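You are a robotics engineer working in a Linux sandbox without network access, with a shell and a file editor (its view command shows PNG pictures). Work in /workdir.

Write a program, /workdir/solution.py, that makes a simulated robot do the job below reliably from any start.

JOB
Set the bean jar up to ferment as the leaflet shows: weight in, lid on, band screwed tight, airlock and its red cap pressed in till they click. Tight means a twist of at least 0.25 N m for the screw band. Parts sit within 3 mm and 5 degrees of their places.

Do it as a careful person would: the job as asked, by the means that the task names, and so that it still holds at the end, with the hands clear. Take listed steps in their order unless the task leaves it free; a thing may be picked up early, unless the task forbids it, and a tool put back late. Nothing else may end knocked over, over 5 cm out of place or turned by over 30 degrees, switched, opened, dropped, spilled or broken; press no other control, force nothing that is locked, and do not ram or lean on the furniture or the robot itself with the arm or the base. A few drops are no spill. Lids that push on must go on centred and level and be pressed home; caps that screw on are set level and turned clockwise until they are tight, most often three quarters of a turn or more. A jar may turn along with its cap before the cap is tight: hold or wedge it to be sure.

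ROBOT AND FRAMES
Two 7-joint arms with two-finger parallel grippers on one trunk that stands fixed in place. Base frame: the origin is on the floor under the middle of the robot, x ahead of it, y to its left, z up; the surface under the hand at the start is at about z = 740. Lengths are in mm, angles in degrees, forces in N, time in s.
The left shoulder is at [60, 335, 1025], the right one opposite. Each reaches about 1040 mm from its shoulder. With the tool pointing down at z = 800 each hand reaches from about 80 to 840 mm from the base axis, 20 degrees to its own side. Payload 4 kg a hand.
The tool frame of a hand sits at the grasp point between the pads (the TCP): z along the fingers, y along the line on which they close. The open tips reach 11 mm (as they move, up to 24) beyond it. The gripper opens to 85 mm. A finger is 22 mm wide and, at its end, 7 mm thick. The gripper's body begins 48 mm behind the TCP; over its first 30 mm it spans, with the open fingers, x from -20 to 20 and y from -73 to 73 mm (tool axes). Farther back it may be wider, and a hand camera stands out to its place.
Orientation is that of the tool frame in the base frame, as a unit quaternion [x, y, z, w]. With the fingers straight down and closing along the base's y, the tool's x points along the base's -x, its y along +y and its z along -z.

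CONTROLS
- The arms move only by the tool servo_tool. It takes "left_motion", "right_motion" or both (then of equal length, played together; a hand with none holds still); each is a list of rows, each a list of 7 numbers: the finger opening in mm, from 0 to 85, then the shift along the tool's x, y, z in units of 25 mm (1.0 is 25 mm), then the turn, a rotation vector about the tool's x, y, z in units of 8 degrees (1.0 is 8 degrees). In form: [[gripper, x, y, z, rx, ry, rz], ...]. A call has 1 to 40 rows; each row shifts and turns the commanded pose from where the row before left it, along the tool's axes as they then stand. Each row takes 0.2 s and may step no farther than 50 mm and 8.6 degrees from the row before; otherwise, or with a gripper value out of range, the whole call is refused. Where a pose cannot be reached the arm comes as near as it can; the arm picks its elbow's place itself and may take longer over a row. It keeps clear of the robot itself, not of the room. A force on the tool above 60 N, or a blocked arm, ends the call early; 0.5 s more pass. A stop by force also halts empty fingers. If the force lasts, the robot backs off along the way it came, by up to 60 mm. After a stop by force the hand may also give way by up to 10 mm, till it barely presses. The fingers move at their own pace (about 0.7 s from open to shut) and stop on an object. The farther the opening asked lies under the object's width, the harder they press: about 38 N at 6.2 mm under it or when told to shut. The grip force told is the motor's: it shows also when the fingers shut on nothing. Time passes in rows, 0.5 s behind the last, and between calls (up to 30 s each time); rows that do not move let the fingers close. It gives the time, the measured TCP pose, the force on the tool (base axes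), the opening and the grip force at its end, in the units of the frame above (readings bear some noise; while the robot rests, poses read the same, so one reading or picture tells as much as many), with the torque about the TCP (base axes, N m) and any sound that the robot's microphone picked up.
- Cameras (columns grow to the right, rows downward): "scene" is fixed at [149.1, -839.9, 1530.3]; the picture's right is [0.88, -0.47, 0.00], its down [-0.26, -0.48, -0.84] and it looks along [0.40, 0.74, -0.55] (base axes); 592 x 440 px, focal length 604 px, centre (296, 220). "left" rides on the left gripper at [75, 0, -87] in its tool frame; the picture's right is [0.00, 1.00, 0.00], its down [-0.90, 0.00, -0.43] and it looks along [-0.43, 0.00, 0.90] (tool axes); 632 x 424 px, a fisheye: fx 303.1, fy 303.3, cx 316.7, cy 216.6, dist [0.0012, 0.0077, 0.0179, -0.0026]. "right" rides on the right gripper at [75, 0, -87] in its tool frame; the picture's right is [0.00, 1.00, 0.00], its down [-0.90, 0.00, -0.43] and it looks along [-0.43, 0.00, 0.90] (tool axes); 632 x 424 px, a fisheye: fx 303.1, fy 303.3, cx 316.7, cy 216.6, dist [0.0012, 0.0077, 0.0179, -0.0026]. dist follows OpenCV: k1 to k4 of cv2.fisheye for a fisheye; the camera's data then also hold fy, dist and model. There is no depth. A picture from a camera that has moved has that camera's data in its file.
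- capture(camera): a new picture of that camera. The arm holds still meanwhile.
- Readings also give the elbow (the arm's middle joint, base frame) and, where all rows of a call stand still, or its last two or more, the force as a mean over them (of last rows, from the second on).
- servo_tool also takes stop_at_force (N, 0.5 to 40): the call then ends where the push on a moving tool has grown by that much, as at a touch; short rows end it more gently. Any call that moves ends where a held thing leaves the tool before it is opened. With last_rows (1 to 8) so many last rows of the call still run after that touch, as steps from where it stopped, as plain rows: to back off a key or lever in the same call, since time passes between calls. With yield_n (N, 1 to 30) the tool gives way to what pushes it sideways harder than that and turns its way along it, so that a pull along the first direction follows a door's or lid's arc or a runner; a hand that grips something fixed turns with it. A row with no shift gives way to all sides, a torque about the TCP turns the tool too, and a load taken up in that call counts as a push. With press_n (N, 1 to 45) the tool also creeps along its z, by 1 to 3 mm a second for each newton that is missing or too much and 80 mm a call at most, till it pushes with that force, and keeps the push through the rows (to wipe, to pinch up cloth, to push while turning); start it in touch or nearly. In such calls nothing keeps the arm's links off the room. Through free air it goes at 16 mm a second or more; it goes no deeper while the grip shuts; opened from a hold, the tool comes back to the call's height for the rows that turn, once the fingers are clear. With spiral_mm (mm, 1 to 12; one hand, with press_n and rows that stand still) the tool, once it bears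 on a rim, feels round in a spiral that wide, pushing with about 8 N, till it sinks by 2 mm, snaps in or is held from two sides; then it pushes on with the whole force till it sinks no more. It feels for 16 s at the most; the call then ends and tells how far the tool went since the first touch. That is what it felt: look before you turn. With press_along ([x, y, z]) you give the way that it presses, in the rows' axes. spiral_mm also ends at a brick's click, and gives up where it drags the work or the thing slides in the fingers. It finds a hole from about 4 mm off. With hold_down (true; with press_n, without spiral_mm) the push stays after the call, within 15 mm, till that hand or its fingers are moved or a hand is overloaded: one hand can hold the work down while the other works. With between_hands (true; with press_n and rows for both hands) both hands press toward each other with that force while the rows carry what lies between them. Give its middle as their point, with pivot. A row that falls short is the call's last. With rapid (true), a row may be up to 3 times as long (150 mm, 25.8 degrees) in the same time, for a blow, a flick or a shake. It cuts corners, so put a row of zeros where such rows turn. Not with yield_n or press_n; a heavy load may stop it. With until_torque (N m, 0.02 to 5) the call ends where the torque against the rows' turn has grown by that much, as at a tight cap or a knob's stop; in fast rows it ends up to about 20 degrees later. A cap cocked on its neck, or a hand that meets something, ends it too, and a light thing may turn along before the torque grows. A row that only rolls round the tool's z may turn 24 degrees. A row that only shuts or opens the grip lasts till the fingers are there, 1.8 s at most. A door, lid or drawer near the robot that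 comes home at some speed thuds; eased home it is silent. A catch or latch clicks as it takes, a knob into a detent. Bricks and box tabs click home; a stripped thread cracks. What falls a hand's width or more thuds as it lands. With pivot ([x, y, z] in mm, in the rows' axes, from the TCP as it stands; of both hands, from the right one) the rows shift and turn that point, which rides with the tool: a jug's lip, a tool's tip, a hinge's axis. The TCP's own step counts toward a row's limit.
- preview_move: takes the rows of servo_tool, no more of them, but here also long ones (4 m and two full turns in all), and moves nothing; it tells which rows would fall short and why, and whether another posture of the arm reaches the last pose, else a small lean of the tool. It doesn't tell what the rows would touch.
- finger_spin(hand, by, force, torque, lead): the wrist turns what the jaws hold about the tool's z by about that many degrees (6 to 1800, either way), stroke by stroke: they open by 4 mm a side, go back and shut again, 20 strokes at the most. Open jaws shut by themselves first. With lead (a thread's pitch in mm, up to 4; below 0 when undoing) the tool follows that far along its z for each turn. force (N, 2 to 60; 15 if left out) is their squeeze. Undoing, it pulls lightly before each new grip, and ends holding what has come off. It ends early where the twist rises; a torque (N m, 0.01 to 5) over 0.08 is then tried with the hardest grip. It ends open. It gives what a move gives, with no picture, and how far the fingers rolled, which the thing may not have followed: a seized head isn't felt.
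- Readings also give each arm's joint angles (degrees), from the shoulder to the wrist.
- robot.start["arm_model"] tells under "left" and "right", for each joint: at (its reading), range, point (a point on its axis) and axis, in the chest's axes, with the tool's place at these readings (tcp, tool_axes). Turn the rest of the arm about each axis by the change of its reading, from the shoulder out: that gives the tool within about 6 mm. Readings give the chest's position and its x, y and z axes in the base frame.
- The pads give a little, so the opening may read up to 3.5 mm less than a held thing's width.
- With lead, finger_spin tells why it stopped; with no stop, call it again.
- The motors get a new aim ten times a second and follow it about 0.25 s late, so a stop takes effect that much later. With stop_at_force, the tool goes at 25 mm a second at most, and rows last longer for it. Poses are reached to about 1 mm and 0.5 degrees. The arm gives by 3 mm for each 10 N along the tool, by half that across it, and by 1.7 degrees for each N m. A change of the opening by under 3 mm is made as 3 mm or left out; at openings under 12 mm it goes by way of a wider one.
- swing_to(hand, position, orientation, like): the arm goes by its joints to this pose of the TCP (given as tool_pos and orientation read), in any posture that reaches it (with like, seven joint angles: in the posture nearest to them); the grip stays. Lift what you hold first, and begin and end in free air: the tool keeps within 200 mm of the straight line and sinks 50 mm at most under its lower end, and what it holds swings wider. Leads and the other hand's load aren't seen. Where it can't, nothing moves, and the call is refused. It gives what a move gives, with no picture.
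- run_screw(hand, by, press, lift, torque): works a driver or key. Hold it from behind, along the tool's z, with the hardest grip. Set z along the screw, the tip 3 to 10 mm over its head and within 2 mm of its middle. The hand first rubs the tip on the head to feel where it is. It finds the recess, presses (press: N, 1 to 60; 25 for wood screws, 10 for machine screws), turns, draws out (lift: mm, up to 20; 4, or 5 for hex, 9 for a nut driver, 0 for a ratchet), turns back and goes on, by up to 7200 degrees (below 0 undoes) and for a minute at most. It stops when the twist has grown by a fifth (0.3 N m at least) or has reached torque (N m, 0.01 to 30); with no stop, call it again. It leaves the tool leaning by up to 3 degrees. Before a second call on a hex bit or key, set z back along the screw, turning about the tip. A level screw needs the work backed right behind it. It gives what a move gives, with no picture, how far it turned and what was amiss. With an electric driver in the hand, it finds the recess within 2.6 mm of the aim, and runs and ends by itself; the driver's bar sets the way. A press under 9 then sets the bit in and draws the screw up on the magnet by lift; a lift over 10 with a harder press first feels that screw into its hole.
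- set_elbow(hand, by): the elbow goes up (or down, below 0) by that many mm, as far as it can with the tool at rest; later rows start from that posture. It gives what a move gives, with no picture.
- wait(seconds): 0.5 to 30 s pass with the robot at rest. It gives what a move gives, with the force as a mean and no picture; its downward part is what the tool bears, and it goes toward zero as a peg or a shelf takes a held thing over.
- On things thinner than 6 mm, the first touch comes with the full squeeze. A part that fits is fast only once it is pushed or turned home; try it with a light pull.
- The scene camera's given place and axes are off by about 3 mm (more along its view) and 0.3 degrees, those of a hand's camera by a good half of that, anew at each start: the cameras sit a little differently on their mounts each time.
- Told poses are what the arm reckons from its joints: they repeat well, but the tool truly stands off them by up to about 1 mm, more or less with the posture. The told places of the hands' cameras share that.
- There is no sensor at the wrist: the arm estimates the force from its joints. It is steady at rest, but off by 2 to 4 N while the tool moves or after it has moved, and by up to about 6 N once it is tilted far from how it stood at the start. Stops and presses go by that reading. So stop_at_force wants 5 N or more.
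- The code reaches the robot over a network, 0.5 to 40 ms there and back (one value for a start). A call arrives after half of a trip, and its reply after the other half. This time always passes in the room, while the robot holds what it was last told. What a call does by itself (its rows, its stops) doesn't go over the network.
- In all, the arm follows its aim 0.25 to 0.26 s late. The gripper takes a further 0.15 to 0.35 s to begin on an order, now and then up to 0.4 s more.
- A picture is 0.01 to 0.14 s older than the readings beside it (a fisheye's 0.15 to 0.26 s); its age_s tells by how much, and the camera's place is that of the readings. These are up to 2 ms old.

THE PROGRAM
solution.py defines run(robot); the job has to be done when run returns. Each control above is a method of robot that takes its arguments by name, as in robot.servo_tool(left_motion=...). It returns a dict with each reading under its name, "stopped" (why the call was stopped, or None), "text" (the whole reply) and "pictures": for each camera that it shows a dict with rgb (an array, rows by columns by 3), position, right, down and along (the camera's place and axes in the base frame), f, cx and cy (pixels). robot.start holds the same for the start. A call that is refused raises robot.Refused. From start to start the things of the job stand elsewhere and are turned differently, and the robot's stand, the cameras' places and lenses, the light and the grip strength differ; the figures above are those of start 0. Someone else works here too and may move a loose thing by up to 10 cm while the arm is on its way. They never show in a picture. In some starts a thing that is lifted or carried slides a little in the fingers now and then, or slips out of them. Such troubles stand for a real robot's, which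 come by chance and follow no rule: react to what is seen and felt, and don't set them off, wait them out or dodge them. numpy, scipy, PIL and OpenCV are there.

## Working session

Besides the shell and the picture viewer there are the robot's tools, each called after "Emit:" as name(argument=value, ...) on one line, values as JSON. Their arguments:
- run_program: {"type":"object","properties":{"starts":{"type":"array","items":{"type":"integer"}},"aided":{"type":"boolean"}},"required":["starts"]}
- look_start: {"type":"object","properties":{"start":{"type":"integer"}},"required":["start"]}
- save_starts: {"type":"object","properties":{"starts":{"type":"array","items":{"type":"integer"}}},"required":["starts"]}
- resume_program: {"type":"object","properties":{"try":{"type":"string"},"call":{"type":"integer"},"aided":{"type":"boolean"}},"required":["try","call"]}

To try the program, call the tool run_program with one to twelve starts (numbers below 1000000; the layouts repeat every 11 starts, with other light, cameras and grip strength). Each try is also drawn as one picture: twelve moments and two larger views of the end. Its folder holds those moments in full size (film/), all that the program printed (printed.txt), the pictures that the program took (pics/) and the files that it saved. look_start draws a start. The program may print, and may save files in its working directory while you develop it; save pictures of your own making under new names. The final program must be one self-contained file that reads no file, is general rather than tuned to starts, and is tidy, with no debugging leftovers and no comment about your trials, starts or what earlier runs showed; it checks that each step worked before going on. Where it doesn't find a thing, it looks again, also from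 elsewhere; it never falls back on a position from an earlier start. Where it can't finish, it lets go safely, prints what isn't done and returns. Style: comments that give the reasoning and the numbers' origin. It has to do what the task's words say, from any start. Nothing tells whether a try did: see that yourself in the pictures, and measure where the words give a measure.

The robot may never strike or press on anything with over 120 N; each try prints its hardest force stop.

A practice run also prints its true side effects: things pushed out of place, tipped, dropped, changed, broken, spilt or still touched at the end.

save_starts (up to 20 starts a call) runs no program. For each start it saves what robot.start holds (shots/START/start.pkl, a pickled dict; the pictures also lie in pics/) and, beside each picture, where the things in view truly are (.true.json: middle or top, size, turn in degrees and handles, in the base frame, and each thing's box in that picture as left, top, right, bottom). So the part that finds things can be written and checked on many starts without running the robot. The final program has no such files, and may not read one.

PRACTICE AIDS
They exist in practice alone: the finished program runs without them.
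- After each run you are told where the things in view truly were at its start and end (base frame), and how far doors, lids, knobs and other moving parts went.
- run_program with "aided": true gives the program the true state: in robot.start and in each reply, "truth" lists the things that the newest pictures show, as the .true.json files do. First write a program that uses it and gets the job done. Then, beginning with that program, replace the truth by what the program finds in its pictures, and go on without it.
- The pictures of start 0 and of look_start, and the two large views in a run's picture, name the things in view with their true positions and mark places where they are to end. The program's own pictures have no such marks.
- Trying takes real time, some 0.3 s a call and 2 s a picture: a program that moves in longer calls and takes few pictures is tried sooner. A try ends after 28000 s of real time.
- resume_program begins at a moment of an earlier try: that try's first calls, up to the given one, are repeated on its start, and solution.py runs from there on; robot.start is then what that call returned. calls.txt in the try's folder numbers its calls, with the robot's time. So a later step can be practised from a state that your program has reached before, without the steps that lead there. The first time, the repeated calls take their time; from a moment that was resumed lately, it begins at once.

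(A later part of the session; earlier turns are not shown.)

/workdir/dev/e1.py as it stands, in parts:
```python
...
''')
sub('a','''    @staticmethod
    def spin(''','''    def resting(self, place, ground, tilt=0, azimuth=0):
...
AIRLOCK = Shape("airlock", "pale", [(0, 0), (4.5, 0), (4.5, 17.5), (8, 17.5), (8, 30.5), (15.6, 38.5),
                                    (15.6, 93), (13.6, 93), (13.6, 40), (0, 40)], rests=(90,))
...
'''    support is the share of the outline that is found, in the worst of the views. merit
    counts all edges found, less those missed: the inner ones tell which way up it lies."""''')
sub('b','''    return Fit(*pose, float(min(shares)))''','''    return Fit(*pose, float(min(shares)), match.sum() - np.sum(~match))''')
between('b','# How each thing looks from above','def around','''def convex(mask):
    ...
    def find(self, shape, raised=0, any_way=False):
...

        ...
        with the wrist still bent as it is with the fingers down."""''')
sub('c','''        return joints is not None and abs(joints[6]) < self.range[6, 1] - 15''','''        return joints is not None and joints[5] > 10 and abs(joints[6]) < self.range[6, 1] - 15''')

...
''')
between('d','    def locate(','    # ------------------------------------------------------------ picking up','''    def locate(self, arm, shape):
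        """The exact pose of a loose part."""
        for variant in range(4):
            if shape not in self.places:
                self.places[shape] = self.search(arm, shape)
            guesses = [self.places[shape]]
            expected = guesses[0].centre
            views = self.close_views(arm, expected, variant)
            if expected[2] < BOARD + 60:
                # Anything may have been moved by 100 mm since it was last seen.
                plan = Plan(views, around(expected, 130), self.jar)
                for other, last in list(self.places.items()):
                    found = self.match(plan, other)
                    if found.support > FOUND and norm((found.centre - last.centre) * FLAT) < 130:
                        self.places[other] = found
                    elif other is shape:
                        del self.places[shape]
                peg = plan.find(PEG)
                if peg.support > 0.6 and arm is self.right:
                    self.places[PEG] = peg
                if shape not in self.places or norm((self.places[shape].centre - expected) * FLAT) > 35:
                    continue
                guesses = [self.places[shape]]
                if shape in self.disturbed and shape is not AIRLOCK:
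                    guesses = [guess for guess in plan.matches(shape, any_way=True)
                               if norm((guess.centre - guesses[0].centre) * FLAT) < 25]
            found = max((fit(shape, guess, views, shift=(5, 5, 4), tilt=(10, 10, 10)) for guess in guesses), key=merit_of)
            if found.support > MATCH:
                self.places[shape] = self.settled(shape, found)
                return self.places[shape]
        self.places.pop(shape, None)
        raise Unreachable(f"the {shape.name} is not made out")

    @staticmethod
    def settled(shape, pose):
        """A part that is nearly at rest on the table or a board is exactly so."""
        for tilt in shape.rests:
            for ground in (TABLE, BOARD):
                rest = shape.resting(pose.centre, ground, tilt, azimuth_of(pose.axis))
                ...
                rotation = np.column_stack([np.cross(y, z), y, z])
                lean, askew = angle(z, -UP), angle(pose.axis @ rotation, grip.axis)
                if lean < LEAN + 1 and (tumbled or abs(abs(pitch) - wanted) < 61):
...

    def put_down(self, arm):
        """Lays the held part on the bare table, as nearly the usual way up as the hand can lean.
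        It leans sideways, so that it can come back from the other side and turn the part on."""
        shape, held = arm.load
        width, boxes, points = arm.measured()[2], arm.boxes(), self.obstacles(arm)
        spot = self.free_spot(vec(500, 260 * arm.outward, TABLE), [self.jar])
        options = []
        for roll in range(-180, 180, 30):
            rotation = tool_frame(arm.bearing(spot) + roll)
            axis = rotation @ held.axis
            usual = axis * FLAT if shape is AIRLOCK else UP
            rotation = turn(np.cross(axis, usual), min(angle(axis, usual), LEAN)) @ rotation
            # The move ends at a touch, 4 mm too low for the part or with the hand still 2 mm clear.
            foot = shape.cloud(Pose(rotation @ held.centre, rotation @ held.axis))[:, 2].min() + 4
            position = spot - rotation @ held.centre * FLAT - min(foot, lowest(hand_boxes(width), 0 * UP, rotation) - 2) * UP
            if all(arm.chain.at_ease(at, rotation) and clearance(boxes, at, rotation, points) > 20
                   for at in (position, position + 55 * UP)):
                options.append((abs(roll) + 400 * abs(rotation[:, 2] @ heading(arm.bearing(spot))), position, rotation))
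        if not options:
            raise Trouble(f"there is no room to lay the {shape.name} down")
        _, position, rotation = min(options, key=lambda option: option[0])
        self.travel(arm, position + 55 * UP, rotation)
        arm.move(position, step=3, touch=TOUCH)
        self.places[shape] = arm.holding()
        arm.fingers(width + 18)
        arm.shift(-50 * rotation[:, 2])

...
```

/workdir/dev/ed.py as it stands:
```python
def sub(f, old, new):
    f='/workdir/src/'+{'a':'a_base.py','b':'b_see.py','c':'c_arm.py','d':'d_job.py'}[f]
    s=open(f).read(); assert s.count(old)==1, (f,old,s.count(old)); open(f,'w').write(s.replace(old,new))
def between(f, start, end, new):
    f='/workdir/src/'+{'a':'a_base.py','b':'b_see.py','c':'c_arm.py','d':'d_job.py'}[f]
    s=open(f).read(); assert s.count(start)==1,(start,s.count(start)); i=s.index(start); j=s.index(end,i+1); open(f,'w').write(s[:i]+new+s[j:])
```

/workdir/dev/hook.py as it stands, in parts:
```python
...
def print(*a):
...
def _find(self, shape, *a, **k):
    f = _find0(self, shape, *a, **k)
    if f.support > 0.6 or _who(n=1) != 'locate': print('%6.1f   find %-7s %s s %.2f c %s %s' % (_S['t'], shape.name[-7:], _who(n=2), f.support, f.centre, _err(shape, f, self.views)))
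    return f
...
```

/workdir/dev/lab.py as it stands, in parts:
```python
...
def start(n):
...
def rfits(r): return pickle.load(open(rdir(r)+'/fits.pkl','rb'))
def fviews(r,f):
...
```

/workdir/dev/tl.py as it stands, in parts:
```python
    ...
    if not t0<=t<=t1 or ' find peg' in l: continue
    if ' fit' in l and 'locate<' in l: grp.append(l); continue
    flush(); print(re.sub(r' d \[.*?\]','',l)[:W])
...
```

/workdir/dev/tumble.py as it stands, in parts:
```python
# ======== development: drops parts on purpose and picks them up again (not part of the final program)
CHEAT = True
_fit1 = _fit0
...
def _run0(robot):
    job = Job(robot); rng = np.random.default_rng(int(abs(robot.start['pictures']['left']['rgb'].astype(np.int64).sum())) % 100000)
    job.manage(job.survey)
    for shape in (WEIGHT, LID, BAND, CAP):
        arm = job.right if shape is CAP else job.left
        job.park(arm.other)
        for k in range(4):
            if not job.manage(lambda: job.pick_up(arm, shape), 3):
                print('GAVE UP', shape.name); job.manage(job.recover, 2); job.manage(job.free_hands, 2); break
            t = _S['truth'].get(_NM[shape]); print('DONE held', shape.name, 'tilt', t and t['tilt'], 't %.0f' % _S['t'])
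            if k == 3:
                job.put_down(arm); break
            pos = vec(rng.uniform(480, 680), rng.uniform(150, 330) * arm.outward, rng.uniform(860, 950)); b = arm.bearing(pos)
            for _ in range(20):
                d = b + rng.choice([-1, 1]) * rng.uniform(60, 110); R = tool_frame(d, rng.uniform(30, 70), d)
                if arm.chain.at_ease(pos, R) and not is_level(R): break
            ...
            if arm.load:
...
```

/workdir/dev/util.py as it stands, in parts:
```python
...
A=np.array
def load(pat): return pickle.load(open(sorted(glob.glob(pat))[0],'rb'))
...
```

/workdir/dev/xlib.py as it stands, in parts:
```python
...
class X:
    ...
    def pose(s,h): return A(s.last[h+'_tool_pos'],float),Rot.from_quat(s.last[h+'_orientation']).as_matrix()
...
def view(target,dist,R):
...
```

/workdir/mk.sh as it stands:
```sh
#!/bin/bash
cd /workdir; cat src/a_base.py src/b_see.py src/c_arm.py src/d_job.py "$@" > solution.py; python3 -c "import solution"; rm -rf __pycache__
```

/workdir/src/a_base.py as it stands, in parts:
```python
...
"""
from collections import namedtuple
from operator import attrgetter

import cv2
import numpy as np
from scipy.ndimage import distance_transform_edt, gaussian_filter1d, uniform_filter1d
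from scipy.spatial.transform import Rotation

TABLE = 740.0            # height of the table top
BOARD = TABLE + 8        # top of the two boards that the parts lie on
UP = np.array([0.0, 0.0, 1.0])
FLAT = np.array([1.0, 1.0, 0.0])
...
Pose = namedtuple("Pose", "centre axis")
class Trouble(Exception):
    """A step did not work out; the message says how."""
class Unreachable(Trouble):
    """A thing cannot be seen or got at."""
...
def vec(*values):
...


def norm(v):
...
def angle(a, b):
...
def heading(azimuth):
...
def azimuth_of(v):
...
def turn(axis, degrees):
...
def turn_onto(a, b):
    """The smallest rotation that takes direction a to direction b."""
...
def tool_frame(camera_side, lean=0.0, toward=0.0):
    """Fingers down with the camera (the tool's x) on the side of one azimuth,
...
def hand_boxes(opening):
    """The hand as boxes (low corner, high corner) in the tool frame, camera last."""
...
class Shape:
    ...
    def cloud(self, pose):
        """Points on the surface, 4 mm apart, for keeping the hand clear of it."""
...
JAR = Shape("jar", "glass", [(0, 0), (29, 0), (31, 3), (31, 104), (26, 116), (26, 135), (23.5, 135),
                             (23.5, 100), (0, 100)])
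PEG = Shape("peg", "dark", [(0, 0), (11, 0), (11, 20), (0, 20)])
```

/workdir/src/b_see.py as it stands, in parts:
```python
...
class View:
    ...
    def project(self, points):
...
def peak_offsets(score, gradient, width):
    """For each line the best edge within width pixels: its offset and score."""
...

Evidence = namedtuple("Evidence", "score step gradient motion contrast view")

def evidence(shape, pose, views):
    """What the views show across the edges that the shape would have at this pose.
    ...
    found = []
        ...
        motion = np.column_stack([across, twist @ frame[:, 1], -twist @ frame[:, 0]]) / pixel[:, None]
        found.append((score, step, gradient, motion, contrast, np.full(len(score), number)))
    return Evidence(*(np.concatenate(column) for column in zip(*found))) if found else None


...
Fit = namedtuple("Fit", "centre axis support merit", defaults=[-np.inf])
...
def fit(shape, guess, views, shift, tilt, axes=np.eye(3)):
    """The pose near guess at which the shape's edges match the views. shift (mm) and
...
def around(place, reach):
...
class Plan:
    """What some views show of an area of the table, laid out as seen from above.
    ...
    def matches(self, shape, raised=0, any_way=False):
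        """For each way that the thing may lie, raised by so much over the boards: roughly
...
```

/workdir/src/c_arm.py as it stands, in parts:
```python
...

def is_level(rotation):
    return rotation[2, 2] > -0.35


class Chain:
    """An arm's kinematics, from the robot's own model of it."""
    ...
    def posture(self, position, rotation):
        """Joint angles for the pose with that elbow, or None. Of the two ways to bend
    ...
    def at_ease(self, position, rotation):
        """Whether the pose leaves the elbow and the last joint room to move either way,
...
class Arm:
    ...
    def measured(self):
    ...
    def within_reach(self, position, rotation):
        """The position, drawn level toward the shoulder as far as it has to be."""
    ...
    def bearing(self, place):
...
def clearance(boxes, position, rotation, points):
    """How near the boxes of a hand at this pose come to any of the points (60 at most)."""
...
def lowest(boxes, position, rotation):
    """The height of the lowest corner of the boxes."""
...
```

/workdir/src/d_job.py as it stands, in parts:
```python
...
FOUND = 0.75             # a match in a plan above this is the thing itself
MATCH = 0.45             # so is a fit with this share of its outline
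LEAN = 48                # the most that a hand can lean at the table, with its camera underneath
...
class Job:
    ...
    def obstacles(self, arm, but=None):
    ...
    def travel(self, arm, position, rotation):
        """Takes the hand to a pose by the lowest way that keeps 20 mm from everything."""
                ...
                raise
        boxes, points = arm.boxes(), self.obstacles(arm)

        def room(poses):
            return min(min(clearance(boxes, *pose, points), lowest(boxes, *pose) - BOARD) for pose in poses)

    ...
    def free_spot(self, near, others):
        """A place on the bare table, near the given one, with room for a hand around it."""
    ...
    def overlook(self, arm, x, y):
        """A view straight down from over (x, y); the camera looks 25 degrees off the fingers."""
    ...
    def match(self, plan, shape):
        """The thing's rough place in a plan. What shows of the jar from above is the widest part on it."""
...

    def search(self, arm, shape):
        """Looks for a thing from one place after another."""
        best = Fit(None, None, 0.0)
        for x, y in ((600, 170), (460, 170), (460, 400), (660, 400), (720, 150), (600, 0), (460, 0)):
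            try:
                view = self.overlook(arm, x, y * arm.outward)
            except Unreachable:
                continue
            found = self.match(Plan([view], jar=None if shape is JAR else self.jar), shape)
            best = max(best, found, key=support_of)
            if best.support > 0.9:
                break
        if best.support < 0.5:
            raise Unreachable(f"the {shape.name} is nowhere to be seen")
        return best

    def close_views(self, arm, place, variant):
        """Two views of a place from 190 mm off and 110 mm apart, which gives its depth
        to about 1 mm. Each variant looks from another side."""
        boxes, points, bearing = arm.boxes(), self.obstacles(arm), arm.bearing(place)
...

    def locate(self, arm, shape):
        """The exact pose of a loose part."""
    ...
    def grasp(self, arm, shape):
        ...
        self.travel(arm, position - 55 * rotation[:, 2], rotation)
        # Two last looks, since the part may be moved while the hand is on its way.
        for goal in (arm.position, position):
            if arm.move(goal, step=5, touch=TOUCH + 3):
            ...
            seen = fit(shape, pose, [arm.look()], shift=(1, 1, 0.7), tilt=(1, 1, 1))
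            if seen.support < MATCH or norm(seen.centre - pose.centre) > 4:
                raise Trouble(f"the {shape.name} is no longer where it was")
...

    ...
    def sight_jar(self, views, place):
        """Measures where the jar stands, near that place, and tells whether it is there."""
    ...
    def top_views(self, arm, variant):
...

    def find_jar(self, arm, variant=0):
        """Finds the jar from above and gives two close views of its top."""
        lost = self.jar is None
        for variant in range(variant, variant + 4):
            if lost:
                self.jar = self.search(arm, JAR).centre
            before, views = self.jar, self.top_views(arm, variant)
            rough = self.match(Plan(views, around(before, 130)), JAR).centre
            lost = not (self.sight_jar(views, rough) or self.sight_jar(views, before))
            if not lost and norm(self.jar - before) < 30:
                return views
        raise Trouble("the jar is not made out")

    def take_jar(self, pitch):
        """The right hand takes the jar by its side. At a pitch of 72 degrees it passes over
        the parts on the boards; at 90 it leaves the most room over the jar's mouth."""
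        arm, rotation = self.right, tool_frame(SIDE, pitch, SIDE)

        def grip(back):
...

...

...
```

View /workdir/view/a.png

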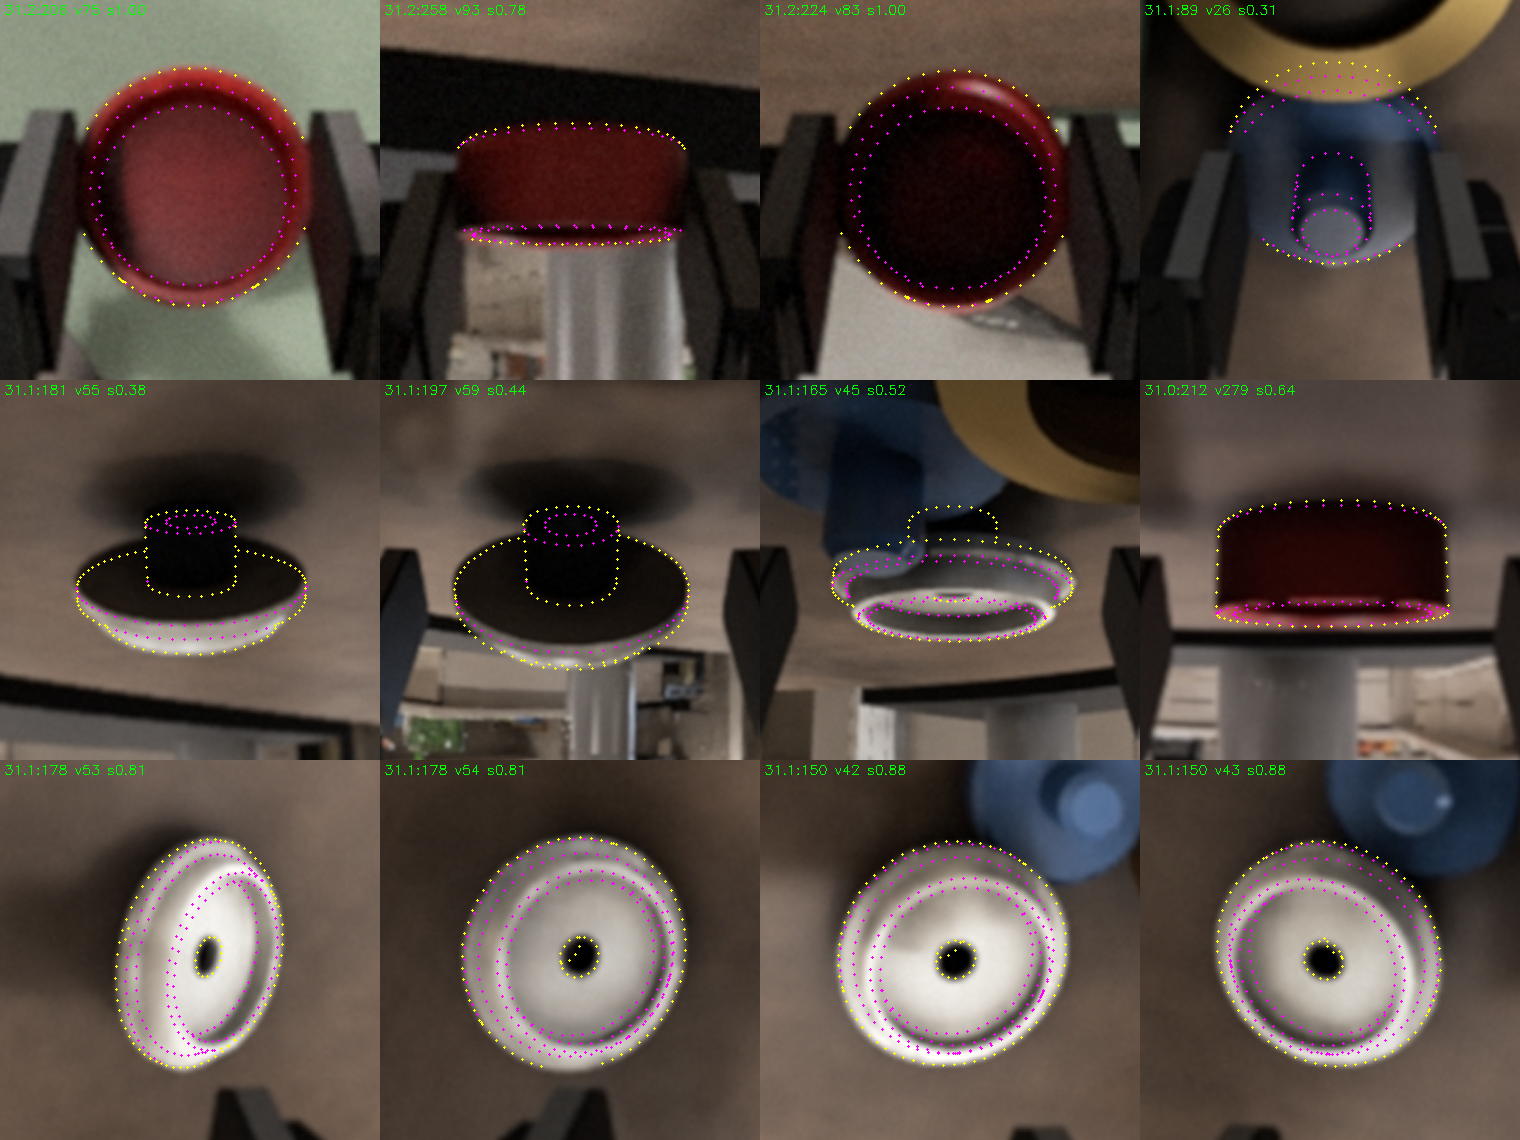

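```bash
cd /workdir/dev && cat > e2.py <<'E'
from ed import *
sub('b','Evidence = namedtuple("Evidence", "score step gradient motion contrast view")','Evidence = namedtuple("Evidence", "score step gradient motion contrast view pixel")')
sub('b','''        found.append((score, step, gradient, motion, contrast, np.full(len(score), number)))''',
'''        found.append((score, step, gradient, motion, contrast, np.full(len(score), number),
                      view.project(pose.centre + arms)))''')
E
python3 e2.py && cat > t4.py <<'E'
# dump per-hypothesis evidence:  t4.py glob...
from lab import *
from multiprocessing import Pool
NM={'WEIGHT':'pickle weight','LID':'vented lid','BAND':'screw band','CAP':'airlock cap'}
def job(a):
    r,k=a; f=rfits(r)[k]; sh=globals()[f['shape']]; V=fviews(r,f)
    t=[v.truth.get(NM[f['shape']]) for v in V]; t=t[0] or t[1]
    if not t or norm(f['guess'][0][:2]-t['centre'][:2])>35: return None
    plan=Plan(V,around(f['guess'][0],130)); M=plan.matches(sh,any_way=True)
    G=[g for g in M if norm((g.centre-M[0].centre)*FLAT)<25]; H=[]
    for g in G:
        x=fit(sh,g,V,shift=(5,5,4),tilt=(10,10,10)); e=evidence(sh,Pose(x.centre,x.axis),V)
        if e is None: continue
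        off,sc=peak_offsets(e.score,e.gradient,2)
        H.append(dict(fit=tuple(x),guess=tuple(g),off=off,sc=sc,near=np.maximum(1.2,0.6*np.linalg.norm(e.motion[:,:3],axis=1)),ct=e.contrast,view=e.view,px=e.pixel))
    return dict(r=r,k=k,shape=f['shape'],views=f['views'],t=t,H=H,plan=M[0].support)
jobs=[]
for pat in sys.argv[2:]:
    for d in sorted(glob.glob('/workdir/runs/'+pat)):
        a,b=d.split('/')[-1].split('_start'); r='%d.%s'%(int(a),b); seen=set()
        for k,f in enumerate(rfits(r)):
            if f['who'].startswith('locate') and f['shape'] in NM and tuple(f['views']) not in seen: seen.add(tuple(f['views'])); jobs.append((r,k))
cv2.setNumThreads(1)
with Pool() as p: out=[o for o in p.imap(job,jobs) if o]
pickle.dump(out,open(sys.argv[1],'wb')); print(len(out))
E
export OMP_NUM_THREADS=1 OPENBLAS_NUM_THREADS=1; time python3 t4.py /tmp/h1.pkl '030_*' '031_*' '027_*'
```

```text
167
real	3m28.644s
user	6m47.022s
sys	0m5.907s
```

```bash
cd /workdir/dev && cat > t5.py <<'E'
from lab import *
from scipy.spatial.distance import cdist
import itertools, collections
D=sum((pickle.load(open(f,'rb')) for f in sys.argv[1:]),[])
print(collections.Counter((d['shape'],int(round(d['t']['tilt']/45)*45)) for d in D))
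for d in D:
    for h in d['H']:
        h['dist']=cdist(*[np.column_stack([h['px'],1000*h['view']])]*2)
        h['ok']=abs(angle(h['fit'][1],UP)-d['t']['tilt'])<15 and norm(h['fit'][0]-d['t']['centre'])<5
        h['turn']=angle(h['fit'][1],h['guess'][1])
def merit(h,thr,rad,mc,mk,tw,soft):
    m=(np.abs(h['off'])<h['near'])&(h['sc']>thr)
    crowd=(h['dist'][m][:,m]<rad).sum(1)
    w=np.minimum(h['sc'][m]/np.where(h['ct'][m],1,0.4),0.7)/0.7 if soft else 1
    return np.sum(w/crowd)-mc*np.sum(~m&h['ct'])-mk*np.sum(~m&~h['ct'])-tw*h['turn']**2
res=[]
for P in itertools.product((0.1,0.15),(0.1,2.5,3.5),(0.5,1),(0,0.1,0.25),(0,0.02),(0,1)):
    mar=[]
    for d in D:
        s=[(merit(h,*P),h['ok']) for h in d['H']]
        g=max([a for a,o in s if o],default=None); b=max([a for a,o in s if not o],default=-50)
        if g is not None: mar.append(((g-b)/max(abs(g),30),d['shape'],d['t']['tilt'],d['r'],d['k'],round(g),round(b)))
    mar.sort(); res.append((mar[0][0]+mar[3][0]+mar[8][0],sum(m[0]<0 for m in mar),P,mar[:6]))
print([ (d['r'],d['k'],d['shape'],d['t']['tilt']) for d in D if not any(h['ok'] for h in d['H'])])
for r in sorted(res,reverse=True)[:10]: print('%.2f'%r[0],r[1],r[2],[('%.2f'%m[0],)+m[1:3]+m[5:] for m in r[3][:4]])
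E
time python3 t5.py /tmp/h1.pkl
```

```text
Counter({('WEIGHT', 0): 39, ('LID', 0): 28, ('BAND', 0): 22, ('CAP', 180): 22, ('CAP', 0): 21, ('WEIGHT', 135): 15, ('LID', 180): 11, ('BAND', 180): 3, ('LID', 135): 3, ('BAND', 90): 2, ('CAP', 90): 1})
[]
0.65 0 (0.15, 2.5, 1, 0.25, 0.02, 1) [('0.17', 'CAP', 0, 139, 116), ('0.20', 'CAP', 0, 136, 109), ('0.22', 'CAP', 0, 125, 97), ('0.23', 'CAP', 0, 131, 101)]
0.65 0 (0.15, 2.5, 0.5, 0.25, 0.02, 1) [('0.17', 'CAP', 0, 140, 116), ('0.20', 'CAP', 0, 137, 110), ('0.22', 'CAP', 0, 125, 97), ('0.23', 'CAP', 0, 131, 101)]
0.61 0 (0.15, 2.5, 0.5, 0.25, 0.02, 0) [('0.15', 'CAP', 0, 141, 120), ('0.19', 'CAP', 0, 137, 111), ('0.20', 'CAP', 0, 97, 78), ('0.21', 'CAP', 0, 127, 100)]
0.61 0 (0.15, 2.5, 1, 0.25, 0.02, 0) [('0.15', 'CAP', 0, 141, 120), ('0.19', 'CAP', 0, 136, 111), ('0.20', 'CAP', 0, 94, 75), ('0.21', 'CAP', 0, 127, 100)]
0.58 0 (0.1, 2.5, 0.5, 0.25, 0.02, 1) [('0.14', 'CAP', 0, 140, 120), ('0.18', 'CAP', 0, 125, 103), ('0.19', 'CAP', 0, 137, 111), ('0.19', 'CAP', 0, 131, 105)]
0.58 0 (0.1, 2.5, 1, 0.25, 0.02, 1) [('0.14', 'CAP', 0, 139, 120), ('0.18', 'CAP', 0, 125, 103), ('0.19', 'CAP', 0, 136, 111), ('0.19', 'CAP', 0, 131, 105)]
0.44 0 (0.1, 2.5, 0.5, 0.25, 0.02, 0) [('0.10', 'CAP', 0, 141, 126), ('0.14', 'CAP', 0, 127, 110), ('0.14', 'CAP', 0, 101, 87), ('0.15', 'CAP', 0, 117, 100)]
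0.44 0 (0.1, 2.5, 1, 0.25, 0.02, 0) [('0.10', 'CAP', 0, 141, 126), ('0.13', 'CAP', 0, 127, 110), ('0.14', 'CAP', 0, 98, 84), ('0.15', 'CAP', 0, 133, 113)]
0.30 1 (0.15, 2.5, 1, 0.25, 0, 1) [('-0.01', 'WEIGHT', 134, 72, 72), ('0.09', 'WEIGHT', 134, 103, 94), ('0.11', 'WEIGHT', 134, 105, 94), ('0.11', 'WEIGHT', 134, 103, 92)]
0.28 0 (0.15, 2.5, 0.5, 0.1, 0.02, 1) [('0.05', 'CAP', 0, 141, 133), ('0.08', 'CAP', 0, 138, 128), ('0.09', 'CAP', 0, 94, 85), ('0.10', 'CAP', 0, 130, 117)]
real	0m35.759s
user	0m33.340s
sys	0m2.612s
```

```bash
cd /workdir/dev && sed -i 's/for P in itertools.product(.*/for P in itertools.product((0.15,),(2,2.5,3),(1,),(0.25,0.33,0.4,0.5),(0.02,0.04),(0,)):/' t5.py && python3 t5.py /tmp/h1.pkl | tail -10
```

```text
1.08 0 (0.15, 2.5, 1, 0.5, 0.04, 0) [('0.27', 'CAP', 180, 62, 45), ('0.34', 'CAP', 0, 139, 92), ('0.37', 'CAP', 180, 173, 109), ('0.37', 'CAP', 180, 173, 108)]
1.07 0 (0.15, 2.5, 1, 0.5, 0.02, 0) [('0.27', 'CAP', 180, 62, 46), ('0.34', 'CAP', 0, 139, 92), ('0.37', 'CAP', 180, 173, 109), ('0.37', 'CAP', 180, 173, 108)]
1.00 0 (0.15, 3, 1, 0.5, 0.04, 0) [('0.23', 'CAP', 0, 119, 91), ('0.31', 'CAP', 0, 117, 80), ('0.34', 'CAP', 0, 108, 71), ('0.35', 'CAP', 180, 61, 40)]
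1.00 0 (0.15, 3, 1, 0.5, 0.02, 0) [('0.23', 'CAP', 0, 119, 91), ('0.31', 'CAP', 0, 117, 80), ('0.34', 'CAP', 180, 61, 40), ('0.34', 'CAP', 0, 108, 71)]
0.97 0 (0.15, 2.5, 1, 0.4, 0.04, 0) [('0.26', 'CAP', 0, 139, 103), ('0.29', 'CAP', 180, 70, 49), ('0.31', 'CAP', 0, 135, 93), ('0.34', 'CAP', 0, 129, 85)]
0.97 0 (0.15, 2.5, 1, 0.4, 0.02, 0) [('0.26', 'CAP', 0, 140, 103), ('0.29', 'CAP', 180, 70, 50), ('0.31', 'CAP', 0, 135, 93), ('0.34', 'CAP', 0, 129, 85)]
0.81 0 (0.15, 2.5, 1, 0.33, 0.04, 0) [('0.21', 'CAP', 0, 140, 111), ('0.25', 'CAP', 0, 135, 101), ('0.28', 'CAP', 0, 131, 94), ('0.28', 'CAP', 0, 124, 90)]
0.80 0 (0.15, 2.5, 1, 0.33, 0.02, 0) [('0.21', 'CAP', 0, 140, 111), ('0.25', 'CAP', 0, 135, 101), ('0.28', 'CAP', 0, 131, 94), ('0.28', 'CAP', 0, 124, 90)]
0.74 0 (0.15, 3, 1, 0.4, 0.04, 0) [('0.14', 'CAP', 0, 120, 103), ('0.22', 'CAP', 0, 118, 92), ('0.24', 'CAP', 0, 111, 84), ('0.26', 'CAP', 0, 109, 80)]
0.74 0 (0.15, 3, 1, 0.4, 0.02, 0) [('0.14', 'CAP', 0, 120, 103), ('0.22', 'CAP', 0, 118, 92), ('0.24', 'CAP', 0, 111, 84), ('0.26', 'CAP', 0, 109, 80)]
```

```bash
cd /workdir/dev && cat > t1.py <<'E'
from lab import *
s=start(0)
for side in ('left','right'):
  ch=Chain(s['arm_model'][side],A(s['chest position'],float),A(s['chest axes'],float)); o=np.sign(ch.shoulder[1])
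  for p in [(440,330),(500,260),(520,400),(600,420),(480,150)]:
    pos=vec(p[0],p[1]*o,770); b=azimuth_of(pos-ch.shoulder)
    for up in (1,0):
        row=[]
        for d in range(-150,151,20):
            if abs(d)<40: continue
            R=tool_frame(b+d+(0 if up else 180),45,b+d); j=ch.posture(pos,R)
            row.append('      --     ' if j is None else '%4d,%3d,%4d'%(j[4],j[5],j[6]))
        print(side[0],p,'camup' if up else 'camdn','|'.join(row))
E
python3 t1.py
```

```text
l (440, 330) camup   -2, 84, 158| -10, 74, 151| -20, 63, 146| -32, 49, 147| -55, 36, 158|  80,-31,   8| -80,-59,  -3|  75, 60,-173|  57, 66,-168|  44, 74,-167|  33, 82,-170|  24, 88,-176
l (440, 330) camdn   -2, 84, -21| -10, 74, -29| -20, 63, -33| -32, 49, -32| -55, 36, -21|  80,-31,-171| -80,-59, 176|  75, 60,   6|  57, 66,  11|  44, 74,  12|  33, 82,   9|  24, 88,   3
l (500, 260) camup   -3, 95, 156| -11, 84, 147| -20, 70, 141| -32, 54, 140| -52, 39, 147|  87,-30,  -7| -81,-57,   9|  74, 62,-162|  57, 70,-158|  44, 80,-159|  34, 90,-163|  25, 98,-170
l (500, 260) camdn   -3, 95, -23| -11, 84, -32| -20, 70, -38| -32, 54, -39| -52, 39, -32|  87,-30, 172| -81,-57,-170|  74, 62,  17|  57, 70,  21|  44, 80,  20|  34, 90,  16|  25, 98,   9
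l (520, 400) camup   -3, 99, 156| -12, 87, 146| -20, 73, 140| -31, 56, 138| -50, 40, 144| -89, 30, 167| -82,-57,  13|  74, 62,-159|  57, 71,-155|  45, 82,-156|  34, 93,-161|  25,102,-168
l (520, 400) camdn   -3, 99, -23| -12, 87, -33| -20, 73, -39| -31, 56, -41| -50, 40, -35| -89, 30, -12| -82,-57,-166|  74, 62,  20|  57, 72,  24|  44, 82,  23|  34, 93,  18|  25,102,  11
l (600, 420) camup       --     | -14,105, 141| -21, 85, 133| -30, 65, 129| -45, 46, 131| -76, 30, 147| -86,-55,  28|  71, 64,-145|  56, 77,-143|  45, 91,-144|  37,107,-148|      --     
l (600, 420) camdn       --     | -14,105, -38| -21, 85, -46| -30, 65, -50| -45, 45, -48| -76, 30, -32| -86,-55,-151|  71, 64,  34|  56, 77,  36|  45, 91,  35|  37,107,  31|      --     
l (480, 150) camup   -3, 97, 156| -11, 86, 147| -20, 71, 140| -32, 55, 139| -51, 40, 145|  89,-30,  -9| -82,-57,  11|  74, 62,-160|  57, 71,-157|  44, 81,-157|  34, 92,-162|  25,100,-169
l (480, 150) camdn   -3, 97, -23| -11, 86, -32| -20, 71, -39| -32, 55, -41| -51, 40, -34|  89,-30, 170| -82,-57,-168|  74, 62,  19|  57, 71,  22|  44, 81,  22|  34, 92,  18|  25,100,  10
r (440, 330) camup   24, 88,-176|  33, 82,-170|  44, 74,-167|  57, 66,-168|  75, 60,-173| -80,-59,  -3|  80,-31,   8| -55, 36, 158| -32, 49, 147| -20, 63, 146| -10, 75, 151|  -2, 84, 158
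r (440, 330) camdn   24, 88,   3|  33, 82,   9|  44, 74,  12|  57, 66,  11|  75, 60,   6| -80,-59, 176|  80,-31,-171| -55, 36, -21| -32, 49, -32| -20, 63, -33| -10, 75, -28|  -2, 84, -21
r (500, 260) camup   25, 98,-170|  34, 90,-163|  44, 80,-159|  57, 70,-158|  74, 62,-162| -81,-57,   9|  87,-30,  -7| -52, 39, 147| -32, 55, 140| -20, 70, 141| -11, 84, 147|  -3, 95, 156
r (500, 260) camdn   25, 98,   9|  34, 90,  16|  44, 80,  20|  57, 70,  21|  74, 62,  17| -81,-57,-170|  87,-30, 172| -52, 39, -32| -32, 55, -39| -20, 70, -38| -11, 84, -32|  -3, 95, -23
r (520, 400) camup   25,102,-168|  34, 93,-161|  45, 82,-156|  57, 72,-155|  74, 62,-159| -82,-57,  13| -89, 30, 167| -50, 40, 144| -31, 56, 138| -20, 73, 140| -12, 87, 146|  -3, 99, 156
r (520, 400) camdn   25,102,  11|  34, 93,  19|  44, 82,  23|  57, 72,  24|  74, 62,  20| -82,-57,-166| -89, 30, -12| -51, 40, -35| -31, 56, -41| -20, 73, -39| -12, 87, -33|  -3, 99, -23
r (600, 420) camup       --     |  37,108,-147|  45, 91,-144|  56, 77,-143|  71, 64,-145| -86,-55,  28| -76, 30, 147| -45, 46, 131| -30, 65, 129| -21, 85, 133| -14,105, 141|      --     
r (600, 420) camdn       --     |  37,108,  32|  45, 91,  35|  56, 77,  36|  71, 64,  34| -86,-55,-151| -76, 30, -32| -45, 46, -48| -30, 65, -50| -21, 85, -46| -14,105, -38|      --     
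r (480, 150) camup   25,100,-169|  34, 92,-161|  44, 81,-157|  57, 71,-157|  74, 62,-160| -82,-57,  11|  89,-30, -10| -51, 40, 145| -32, 56, 138| -20, 71, 140| -11, 86, 147|  -3, 97, 156
r (480, 150) camdn   25,100,  10|  34, 92,  18|  44, 81,  22|  57, 71,  22|  74, 62,  19| -82,-57,-168|  89,-30, 169| -51, 40, -34| -32, 56, -40| -20, 71, -39| -11, 86, -32|  -3, 97, -23
```

```bash
cd /workdir/dev && cat > e3.py <<'E'
from ed import *
sub('a','from scipy.spatial.transform import Rotation','from scipy.spatial.distance import cdist\nfrom scipy.spatial.transform import Rotation')
sub('b','''    counts all edges found, less those missed: the inner ones tell which way up it lies."""''',
'''    ranks fits from different guesses; it counts inner edges too, which tell which way is up."""''')
sub('b','''    return Fit(*pose, float(min(shares)), match.sum() - np.sum(~match))''',
'''    # Edges within 2.5 pixels of each other are one in the picture. An inner edge may well not
    # show, so missing it costs less. A fit that has turned far from its guess is suspect.
    found = np.column_stack([seen.pixel, 1000 * seen.view])[match]
    merit = (np.sum(1 / np.sum(cdist(found, found) < 2.5, 1)) - np.sum(np.where(seen.contrast, 1, 0.45)[~match])
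             - 0.03 * angle(pose.axis, guess.axis) ** 2)
    return Fit(*pose, float(min(shares)), merit)''')
sub('c','joints[5] > 10 and abs(joints[6]) < self.range[6, 1] - 15','joints[5] > 15 and abs(joints[6]) < self.range[6, 1] - 13')

sub('d','''                raise
        boxes, points = arm.boxes(), self.obstacles(arm)

        def room''','''                raise
        elif min(lean_of(arm.rotation), lean_of(rotation)) > 20 and angle(arm.rotation[:, 2], rotation[:, 2]) > 40:
            # The short way from one lean to another may lead through a straight wrist too.
            down = turn_onto(arm.rotation[:, 2], -UP) @ arm.rotation
            self.travel(arm, arm.within_reach(arm.position + 20 * UP, down), down)
        boxes, points = arm.boxes(), self.obstacles(arm)

        def room''')
sub('c','''def is_level(rotation):
    return rotation[2, 2] > -0.35
''','''def lean_of(rotation):
    return angle(rotation[:, 2], -UP)


def is_level(rotation):
    return lean_of(rotation) > 69
''')
between('d','    def search(','    def close_views','''    def search(self, arm, shape):
        """Looks for a thing from one place after another and yields where it may be: a clear
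        match at once, and in the end the doubtful ones, likeliest first."""
        stations = [(600, 170), (460, 170), (460, 400), (660, 400), (720, 150), (600, 0), (460, 0)]
        leads, tried = [], []
        while stations or leads:
            if stations:
                x, y = stations.pop(0)
                with suppress(Unreachable):
                    view = self.overlook(arm, x, y * arm.outward)
                    leads.append(self.match(Plan([view], jar=None if shape is JAR else self.jar), shape))
            leads = [lead for lead in leads if lead.support > 0.5 and all(norm(lead.centre - at) > 40 for at in tried)]
            best = max(leads, key=support_of, default=None)
            if best and (best.support > 0.9 or not stations):
                tried.append(best.centre)
                yield best
        raise Unreachable(f"the {shape.name} is nowhere to be seen")

''')
between('d','    def locate(','    @staticmethod','''    def locate(self, arm, shape):
        """The exact pose of a loose part."""
        for lead in chain([self.places[shape]] if shape in self.places else [], self.search(arm, shape)):
            self.places[shape] = lead
            for variant in range(3):
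                found = self.look_closely(arm, shape, variant) if shape in self.places else None
                if found and found.support > MATCH:
                    self.places[shape] = self.settled(shape, found)
                    return self.places[shape]
            self.places.pop(shape, None)

    def look_closely(self, arm, shape, variant):
        """Fits the part in two close views of where it was last seen. If it is not there,
        this only notes its new place, or forgets the old one, and gives None."""
        guesses = [self.places[shape]]
        expected = guesses[0].centre
        views = self.close_views(arm, expected, variant)
        if expected[2] < BOARD + 60:
            # Anything may have been moved by 100 mm since it was last seen.
            plan = Plan(views, around(expected, 130), self.jar)
            peg = plan.find(PEG)
            if peg.support > 0.6 and arm is self.right:
                self.places[PEG] = peg
            for other, last in list(self.places.items()):
                found = self.match(plan, other)
                if found.support > FOUND and norm((found.centre - last.centre) * FLAT) < 130:
                    self.places[other] = found
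            matches = plan.matches(shape, any_way=shape in self.disturbed)
            self.places[shape] = best = matches[0]
            if best.support < 0.55:
                del self.places[shape]
            if best.support < 0.55 or norm((best.centre - expected) * FLAT) > 35:
                return None
            guesses = [guess for guess in matches[:1 if shape is AIRLOCK else None]
                       if norm((guess.centre - best.centre) * FLAT) < 25]
        return max((fit(shape, guess, views, shift=(5, 5, 4), tilt=(10, 10, 10)) for guess in guesses), key=merit_of)

''')
sub('d','self.jar = self.search(arm, JAR).centre','self.jar = next(self.search(arm, JAR)).centre')
sub('a','from collections import namedtuple\n','from collections import namedtuple\nfrom contextlib import suppress\nfrom itertools import chain, product\n')
sub('d','''        # Two last looks, since the part may be moved while the hand is on its way.
''','''        # Two last looks, since the part may be moved while the hand is on its way. Then a tenth
        # of its outline is found at most; neighbours and shadows may hide two thirds of it.
''')
sub('d','if seen.support < MATCH or norm(seen.centre - pose.centre) > 4:','if seen.support < 0.2 or norm(seen.centre - pose.centre) > 4:')
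sub('d','''                lean, askew = angle(z, -UP), angle(pose.axis @ rotation, grip.axis)''','''                lean, askew = lean_of(rotation), angle(pose.axis @ rotation, grip.axis)''')
between('d','    def put_down(','        if not options:','''    def put_down(self, arm):
        """Lays the held part on the bare table, as nearly the usual way up as the hand can lean.
        It leans sideways, so that it can come back from the other side and turn the part on."""
        shape, held = arm.load
        width, boxes, points = arm.measured()[2], arm.boxes(), self.obstacles(arm)
        spots = [self.free_spot(vec(500, y * arm.outward, TABLE), [self.jar]) for y in (260, 400, 130)]
        options = []
        for (rank, spot), roll in product(enumerate(spots), range(-180, 180, 20)):
            rotation = tool_frame(arm.bearing(spot) + roll)
            axis = rotation @ held.axis
            usual = axis * FLAT if shape is AIRLOCK else UP
            # Tilted by under 55 degrees, any part falls onto its foot. If that is out of reach,
            # it is stood squarely on its side; from a few degrees off it would topple back.
            left = angle(axis, usual) - LEAN
            left = max(left, 90 if left > 55 and 90 in shape.rests else 0)
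            rotation = turn(np.cross(axis, usual), angle(axis, usual) - left) @ rotation
            # The move ends at a touch, 4 mm too low for the part or with the hand still 2 mm clear.
            foot = shape.cloud(Pose(rotation @ held.centre, rotation @ held.axis))[:, 2].min() + 4
            position = spot - rotation @ held.centre * FLAT - min(foot, lowest(hand_boxes(width), 0 * UP, rotation) - 2) * UP
            if all(arm.chain.at_ease(at, rotation) and clearance(boxes, at, rotation, points) > 20
                   for at in (position, position + 55 * UP)):
                cost = 200 * rank + abs(roll) + 400 * abs(rotation[:, 2] @ heading(arm.bearing(spot)))
                options.append((cost, position, rotation))
''')
E
python3 e3.py && cd .. && sed -i 's/CHEAT = True/CHEAT = False/; s/rng.uniform(860, 950)/rng.uniform(830, 890)/' dev/tumble.py && sed -i "s/_who(n=1) != 'locate'/'look_closely' not in _who(n=2)/" dev/hook.py && sed -i "s/'locate<' in l/'look_closely<' in l/" dev/tl.py && sed -i "s/f\['who'\].startswith('locate')/f['who'].startswith(('locate','look_closely'))/" dev/t4.py dev/t2.py && grep -n "locate" dev/st.py; ./mk.sh dev/hook.py dev/tumble.py
```

```text
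(no output)
```

```bash
cd /workdir/dev && cat > e4.py <<'E'
from ed import *
sub('d','''            for variant in range(3):
                found = self.look_closely(arm, shape, variant) if shape in self.places else None
                if found and found.support > MATCH:
                    self.places[shape] = self.settled(shape, found)
                    return self.places[shape]
            self.places.pop(shape, None)
''','''            with suppress(Unreachable):
                for variant in range(3):
                    found = self.look_closely(arm, shape, variant) if shape in self.places else None
                    if found and found.support > MATCH:
                        self.places[shape] = self.settled(shape, found)
                        return self.places[shape]
            self.places.pop(shape, None)
        raise Unreachable(f"the {shape.name} is not made out anywhere")
''')
sub('d','''                yield best
        raise Unreachable(f"the {shape.name} is nowhere to be seen")
''','''                yield best
''')
between('d','    def find_jar(','    def take_jar','''    def find_jar(self, arm, variant=0):
        """Finds the jar from above and gives two close views of its top."""
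        lost, leads = self.jar is None, self.search(arm, JAR)
        for variant in range(variant, variant + 4):
            if lost:
                lead = next(leads, None)
                if lead is None:
                    break
                self.jar = lead.centre
            before, views = self.jar, self.top_views(arm, variant)
            rough = self.match(Plan(views, around(before, 130)), JAR).centre
            lost = not (self.sight_jar(views, rough) or self.sight_jar(views, before))
            if not lost and norm(self.jar - before) < 30:
                return views
        raise Trouble("the jar is not made out")

''')
E
python3 e4.py && cd .. && ./mk.sh dev/hook.py dev/tumble.py
```

```text
(no output)
```

Emit:
run_program(starts=[0,1,2,3], aided=true)

```text
start 0: the program ran to its end; ended at 1084 s after 755 calls; force stops 0; side effects: none; picture: runs/032_start0/film.png
truly, at the start (base frame, mm): bean jar middle [660.0, -24.0, 807.0], turned -70.0 degrees; pickle weight middle [619.0, 216.0, 761.0], turned -174.0 degrees; vented lid middle [674.0, 282.0, 759.0], turned 83.0 degrees; screw band middle [584.0, 119.0, 755.0], turned -170.0 degrees; airlock middle [653.0, -143.0, 764.0], turned -107.0 degrees; airlock cap middle [732.0, -229.0, 755.0], turned -171.0 degrees; pale green peg board middle [685.0, -196.0, 754.0], turned -95.0 degrees; pale green board middle [698.0, 182.0, 744.0], turned -99.0 degrees
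truly, at the end (base frame, mm): bean jar middle [660.0, -24.0, 807.0], turned -70.0 degrees; pickle weight middle [490.0, 260.0, 753.0], turned 150.0 degrees; vented lid middle [430.0, 332.0, 751.0], turned -106.0 degrees; screw band middle [1042.0, 441.0, 770.0], turned 164.0 degrees; airlock middle [652.0, -145.0, 764.0], turned -123.0 degrees; airlock cap middle [441.0, -331.0, 747.0], turned -96.0 degrees; pale green peg board middle [685.0, -196.0, 754.0], turned -95.0 degrees; pale green board middle [698.0, 182.0, 744.0], turned -99.0 degrees
DONE held weight tilt 0 t 38
DONE held weight tilt 0 t 71
DONE held weight tilt 0 t 100
DONE held weight tilt 0 t 135
DONE held lid tilt 0 t 161
DONE held lid tilt 0 t 204
 349.9 #240 TROUBLE close_views<look_closely: the left hand cannot get a close look
 376.0 #258 TROUBLE locate<grasp: the lid is not made out anywhere
 463.4 #317 TROUBLE close_views<look_closely: the left hand cannot get a close look
 463.4 #317 TROUBLE locate<grasp: the lid is not made out anywhere
 545.2 #376 TROUBLE close_views<look_closely: the left hand cannot get a close look
 545.2 #376 TROUBLE locate<grasp: the lid is not made out anywhere
GAVE UP lid
DONE held screw band tilt 13 t 570
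DONE held screw band tilt 0 t 602
DONE held screw band tilt 0 t 650
 689.8 #480 TROUBLE plan_grasp<grasp: the left hand cannot get at the screw band
 700.8 #488 TROUBLE plan_grasp<grasp: the left hand cannot get at the screw band
 711.7 #496 TROUBLE plan_grasp<grasp: the left hand cannot get at the screw band
GAVE UP screw band
DONE held red cap tilt 0 t 741
 775.5 #539 TROUBLE grasp<pick_up: the fingers met something on their way to the red cap
 804.0 #561 TROUBLE travel<put_down: the right arm did not get where it was sent
DONE held red cap tilt 0 t 870
DONE held red cap tilt 0 t 902
DONE held red cap tilt 0 t 1076
END t 1084 calls 755 pics 196

start 1: the program ran to its end; ended at 1030 s after 697 calls; force stops 0; side effects: ferment lid on the floor; picture: runs/032_start1/film.png
truly, at the start (base frame, mm): bean jar middle [657.0, -65.0, 807.0], turned -110.0 degrees; pickle weight middle [725.0, 83.0, 761.0], turned -40.0 degrees; vented lid middle [785.0, 192.0, 759.0], turned 16.0 degrees; screw band middle [577.0, 122.0, 757.0], turned 121.0 degrees; airlock middle [648.0, -342.0, 764.0], turned 165.0 degrees; airlock cap middle [740.0, -255.0, 755.0], turned 86.0 degrees; pale green board middle [689.0, 114.0, 744.0], turned -93.0 degrees; pale green peg board middle [655.0, -258.0, 754.0], turned -102.0 degrees
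truly, at the end (base frame, mm): bean jar middle [657.0, -65.0, 807.0], turned -110.0 degrees; pickle weight middle [490.0, 269.0, 753.0], turned -129.0 degrees; screw band middle [441.0, 188.0, 749.0], turned 171.0 degrees; airlock middle [648.0, -342.0, 764.0], turned 165.0 degrees; airlock cap middle [439.0, -329.0, 747.0], turned -42.0 degrees; pale green peg board middle [655.0, -258.0, 754.0], turned -102.0 degrees; pale green board middle [689.0, 114.0, 744.0], turned -93.0 degrees
DONE held weight tilt 0 t 40
DONE held weight tilt 0 t 72
DONE held weight tilt 0 t 103
DONE held weight tilt 0 t 136
DONE held lid tilt 0 t 167
DONE held lid tilt 0 t 200
DONE held lid tilt 0 t 283
 328.2 #221 TROUBLE close_views<look_closely: the left hand cannot get a close look
 336.8 #227 TROUBLE locate<grasp: the lid is not made out anywhere
 367.3 #250 TROUBLE close_views<look_closely: the left hand cannot get a close look
 375.8 #256 TROUBLE locate<grasp: the lid is not made out anywhere
 406.3 #279 TROUBLE close_views<look_closely: the left hand cannot get a close look
 413.4 #285 TROUBLE locate<grasp: the lid is not made out anywhere
GAVE UP lid
DONE held screw band tilt 15 t 437
DONE held screw band tilt 0 t 470
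DONE held screw band tilt 0 t 500
DONE held screw band tilt 0 t 616
DONE held red cap tilt 0 t 646
DONE held red cap tilt 0 t 762
DONE held red cap tilt 0 t 908
DONE held red cap tilt 0 t 1021
END t 1030 calls 697 pics 168

start 2: the program ran to its end; ended at 837 s after 580 calls; force stops 0; side effects: none; picture: runs/032_start2/film.png
truly, at the start (base frame, mm): bean jar middle [729.0, -91.0, 807.0], turned -74.0 degrees; pickle weight middle [770.0, 90.0, 761.0], turned -16.0 degrees; vented lid middle [627.0, 19.0, 756.0], turned -161.0 degrees; screw band middle [669.0, 142.0, 757.0], turned 18.0 degrees; airlock middle [743.0, -195.0, 764.0], turned -109.0 degrees; airlock cap middle [708.0, -350.0, 755.0], turned 172.0 degrees
truly, at the end (base frame, mm): bean jar middle [729.0, -91.0, 807.0], turned -74.0 degrees; pickle weight middle [499.0, 261.0, 753.0], turned 81.0 degrees; vented lid middle [440.0, 191.0, 751.0], turned 39.0 degrees; screw band middle [440.0, 329.0, 749.0], turned -25.0 degrees; airlock middle [742.0, -197.0, 764.0], turned -102.0 degrees; airlock cap middle [499.0, -259.0, 747.0], turned -176.0 degrees; pale green peg board middle [730.0, -272.0, 754.0], turned -94.0 degrees; pale green board middle [747.0, 113.0, 744.0], turned -91.0 degrees
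DONE held weight tilt 0 t 40
DONE held weight tilt 0 t 70
DONE held weight tilt 0 t 101
DONE held weight tilt 0 t 133
DONE held lid tilt 13 t 160
DONE held lid tilt 0 t 196
DONE held lid tilt 0 t 238
DONE held lid tilt 0 t 326
DONE held screw band tilt 0 t 355
DONE held screw band tilt 0 t 469
DONE held screw band tilt 1 t 509
DONE held screw band tilt 0 t 544
DONE held red cap tilt 0 t 573
DONE held red cap tilt 0 t 603
DONE held red cap tilt 0 t 717
DONE held red cap tilt 0 t 830
END t 837 calls 580 pics 137

start 3: the program ran to its end; ended at 720 s after 506 calls; force stops 0; side effects: none; picture: runs/032_start3/film.png
truly, at the start (base frame, mm): bean jar middle [675.0, -85.0, 807.0], turned -100.0 degrees; pickle weight middle [702.0, 56.0, 761.0], turned -118.0 degrees; vented lid middle [761.0, 174.0, 759.0], turned -16.0 degrees; screw band middle [581.0, 15.0, 755.0], turned -164.0 degrees; airlock middle [677.0, -331.0, 764.0], turned 150.0 degrees; airlock cap middle [600.0, -197.0, 755.0], turned 26.0 degrees; pale green peg board middle [647.0, -282.0, 754.0], turned -97.0 degrees
truly, at the end (base frame, mm): bean jar middle [675.0, -85.0, 807.0], turned -100.0 degrees; pickle weight middle [500.0, 260.0, 753.0], turned 120.0 degrees; vented lid middle [440.0, 190.0, 751.0], turned 87.0 degrees; screw band middle [439.0, 330.0, 749.0], turned -56.0 degrees; airlock middle [675.0, -329.0, 764.0], turned 140.0 degrees; airlock cap middle [478.0, -260.0, 747.0], turned -146.0 degrees; pale green peg board middle [647.0, -282.0, 754.0], turned -97.0 degrees; pale green board middle [697.0, 91.0, 744.0], turned -92.0 degrees
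DONE held weight tilt 0 t 39
DONE held weight tilt 0 t 78
DONE held weight tilt 0 t 110
DONE held weight tilt 0 t 142
DONE held lid tilt 0 t 169
DONE held lid tilt 0 t 254
DONE held lid tilt 0 t 283
DONE held lid tilt 0 t 364
DONE held screw band tilt 11 t 395
DONE held screw band tilt 0 t 436
DONE held screw band tilt 0 t 474
DONE held screw band tilt 0 t 512
DONE held red cap tilt 1 t 541
DONE held red cap tilt 0 t 573
DONE held red cap tilt 0 t 602
DONE held red cap tilt 0 t 711
END t 720 calls 506 pics 121
```

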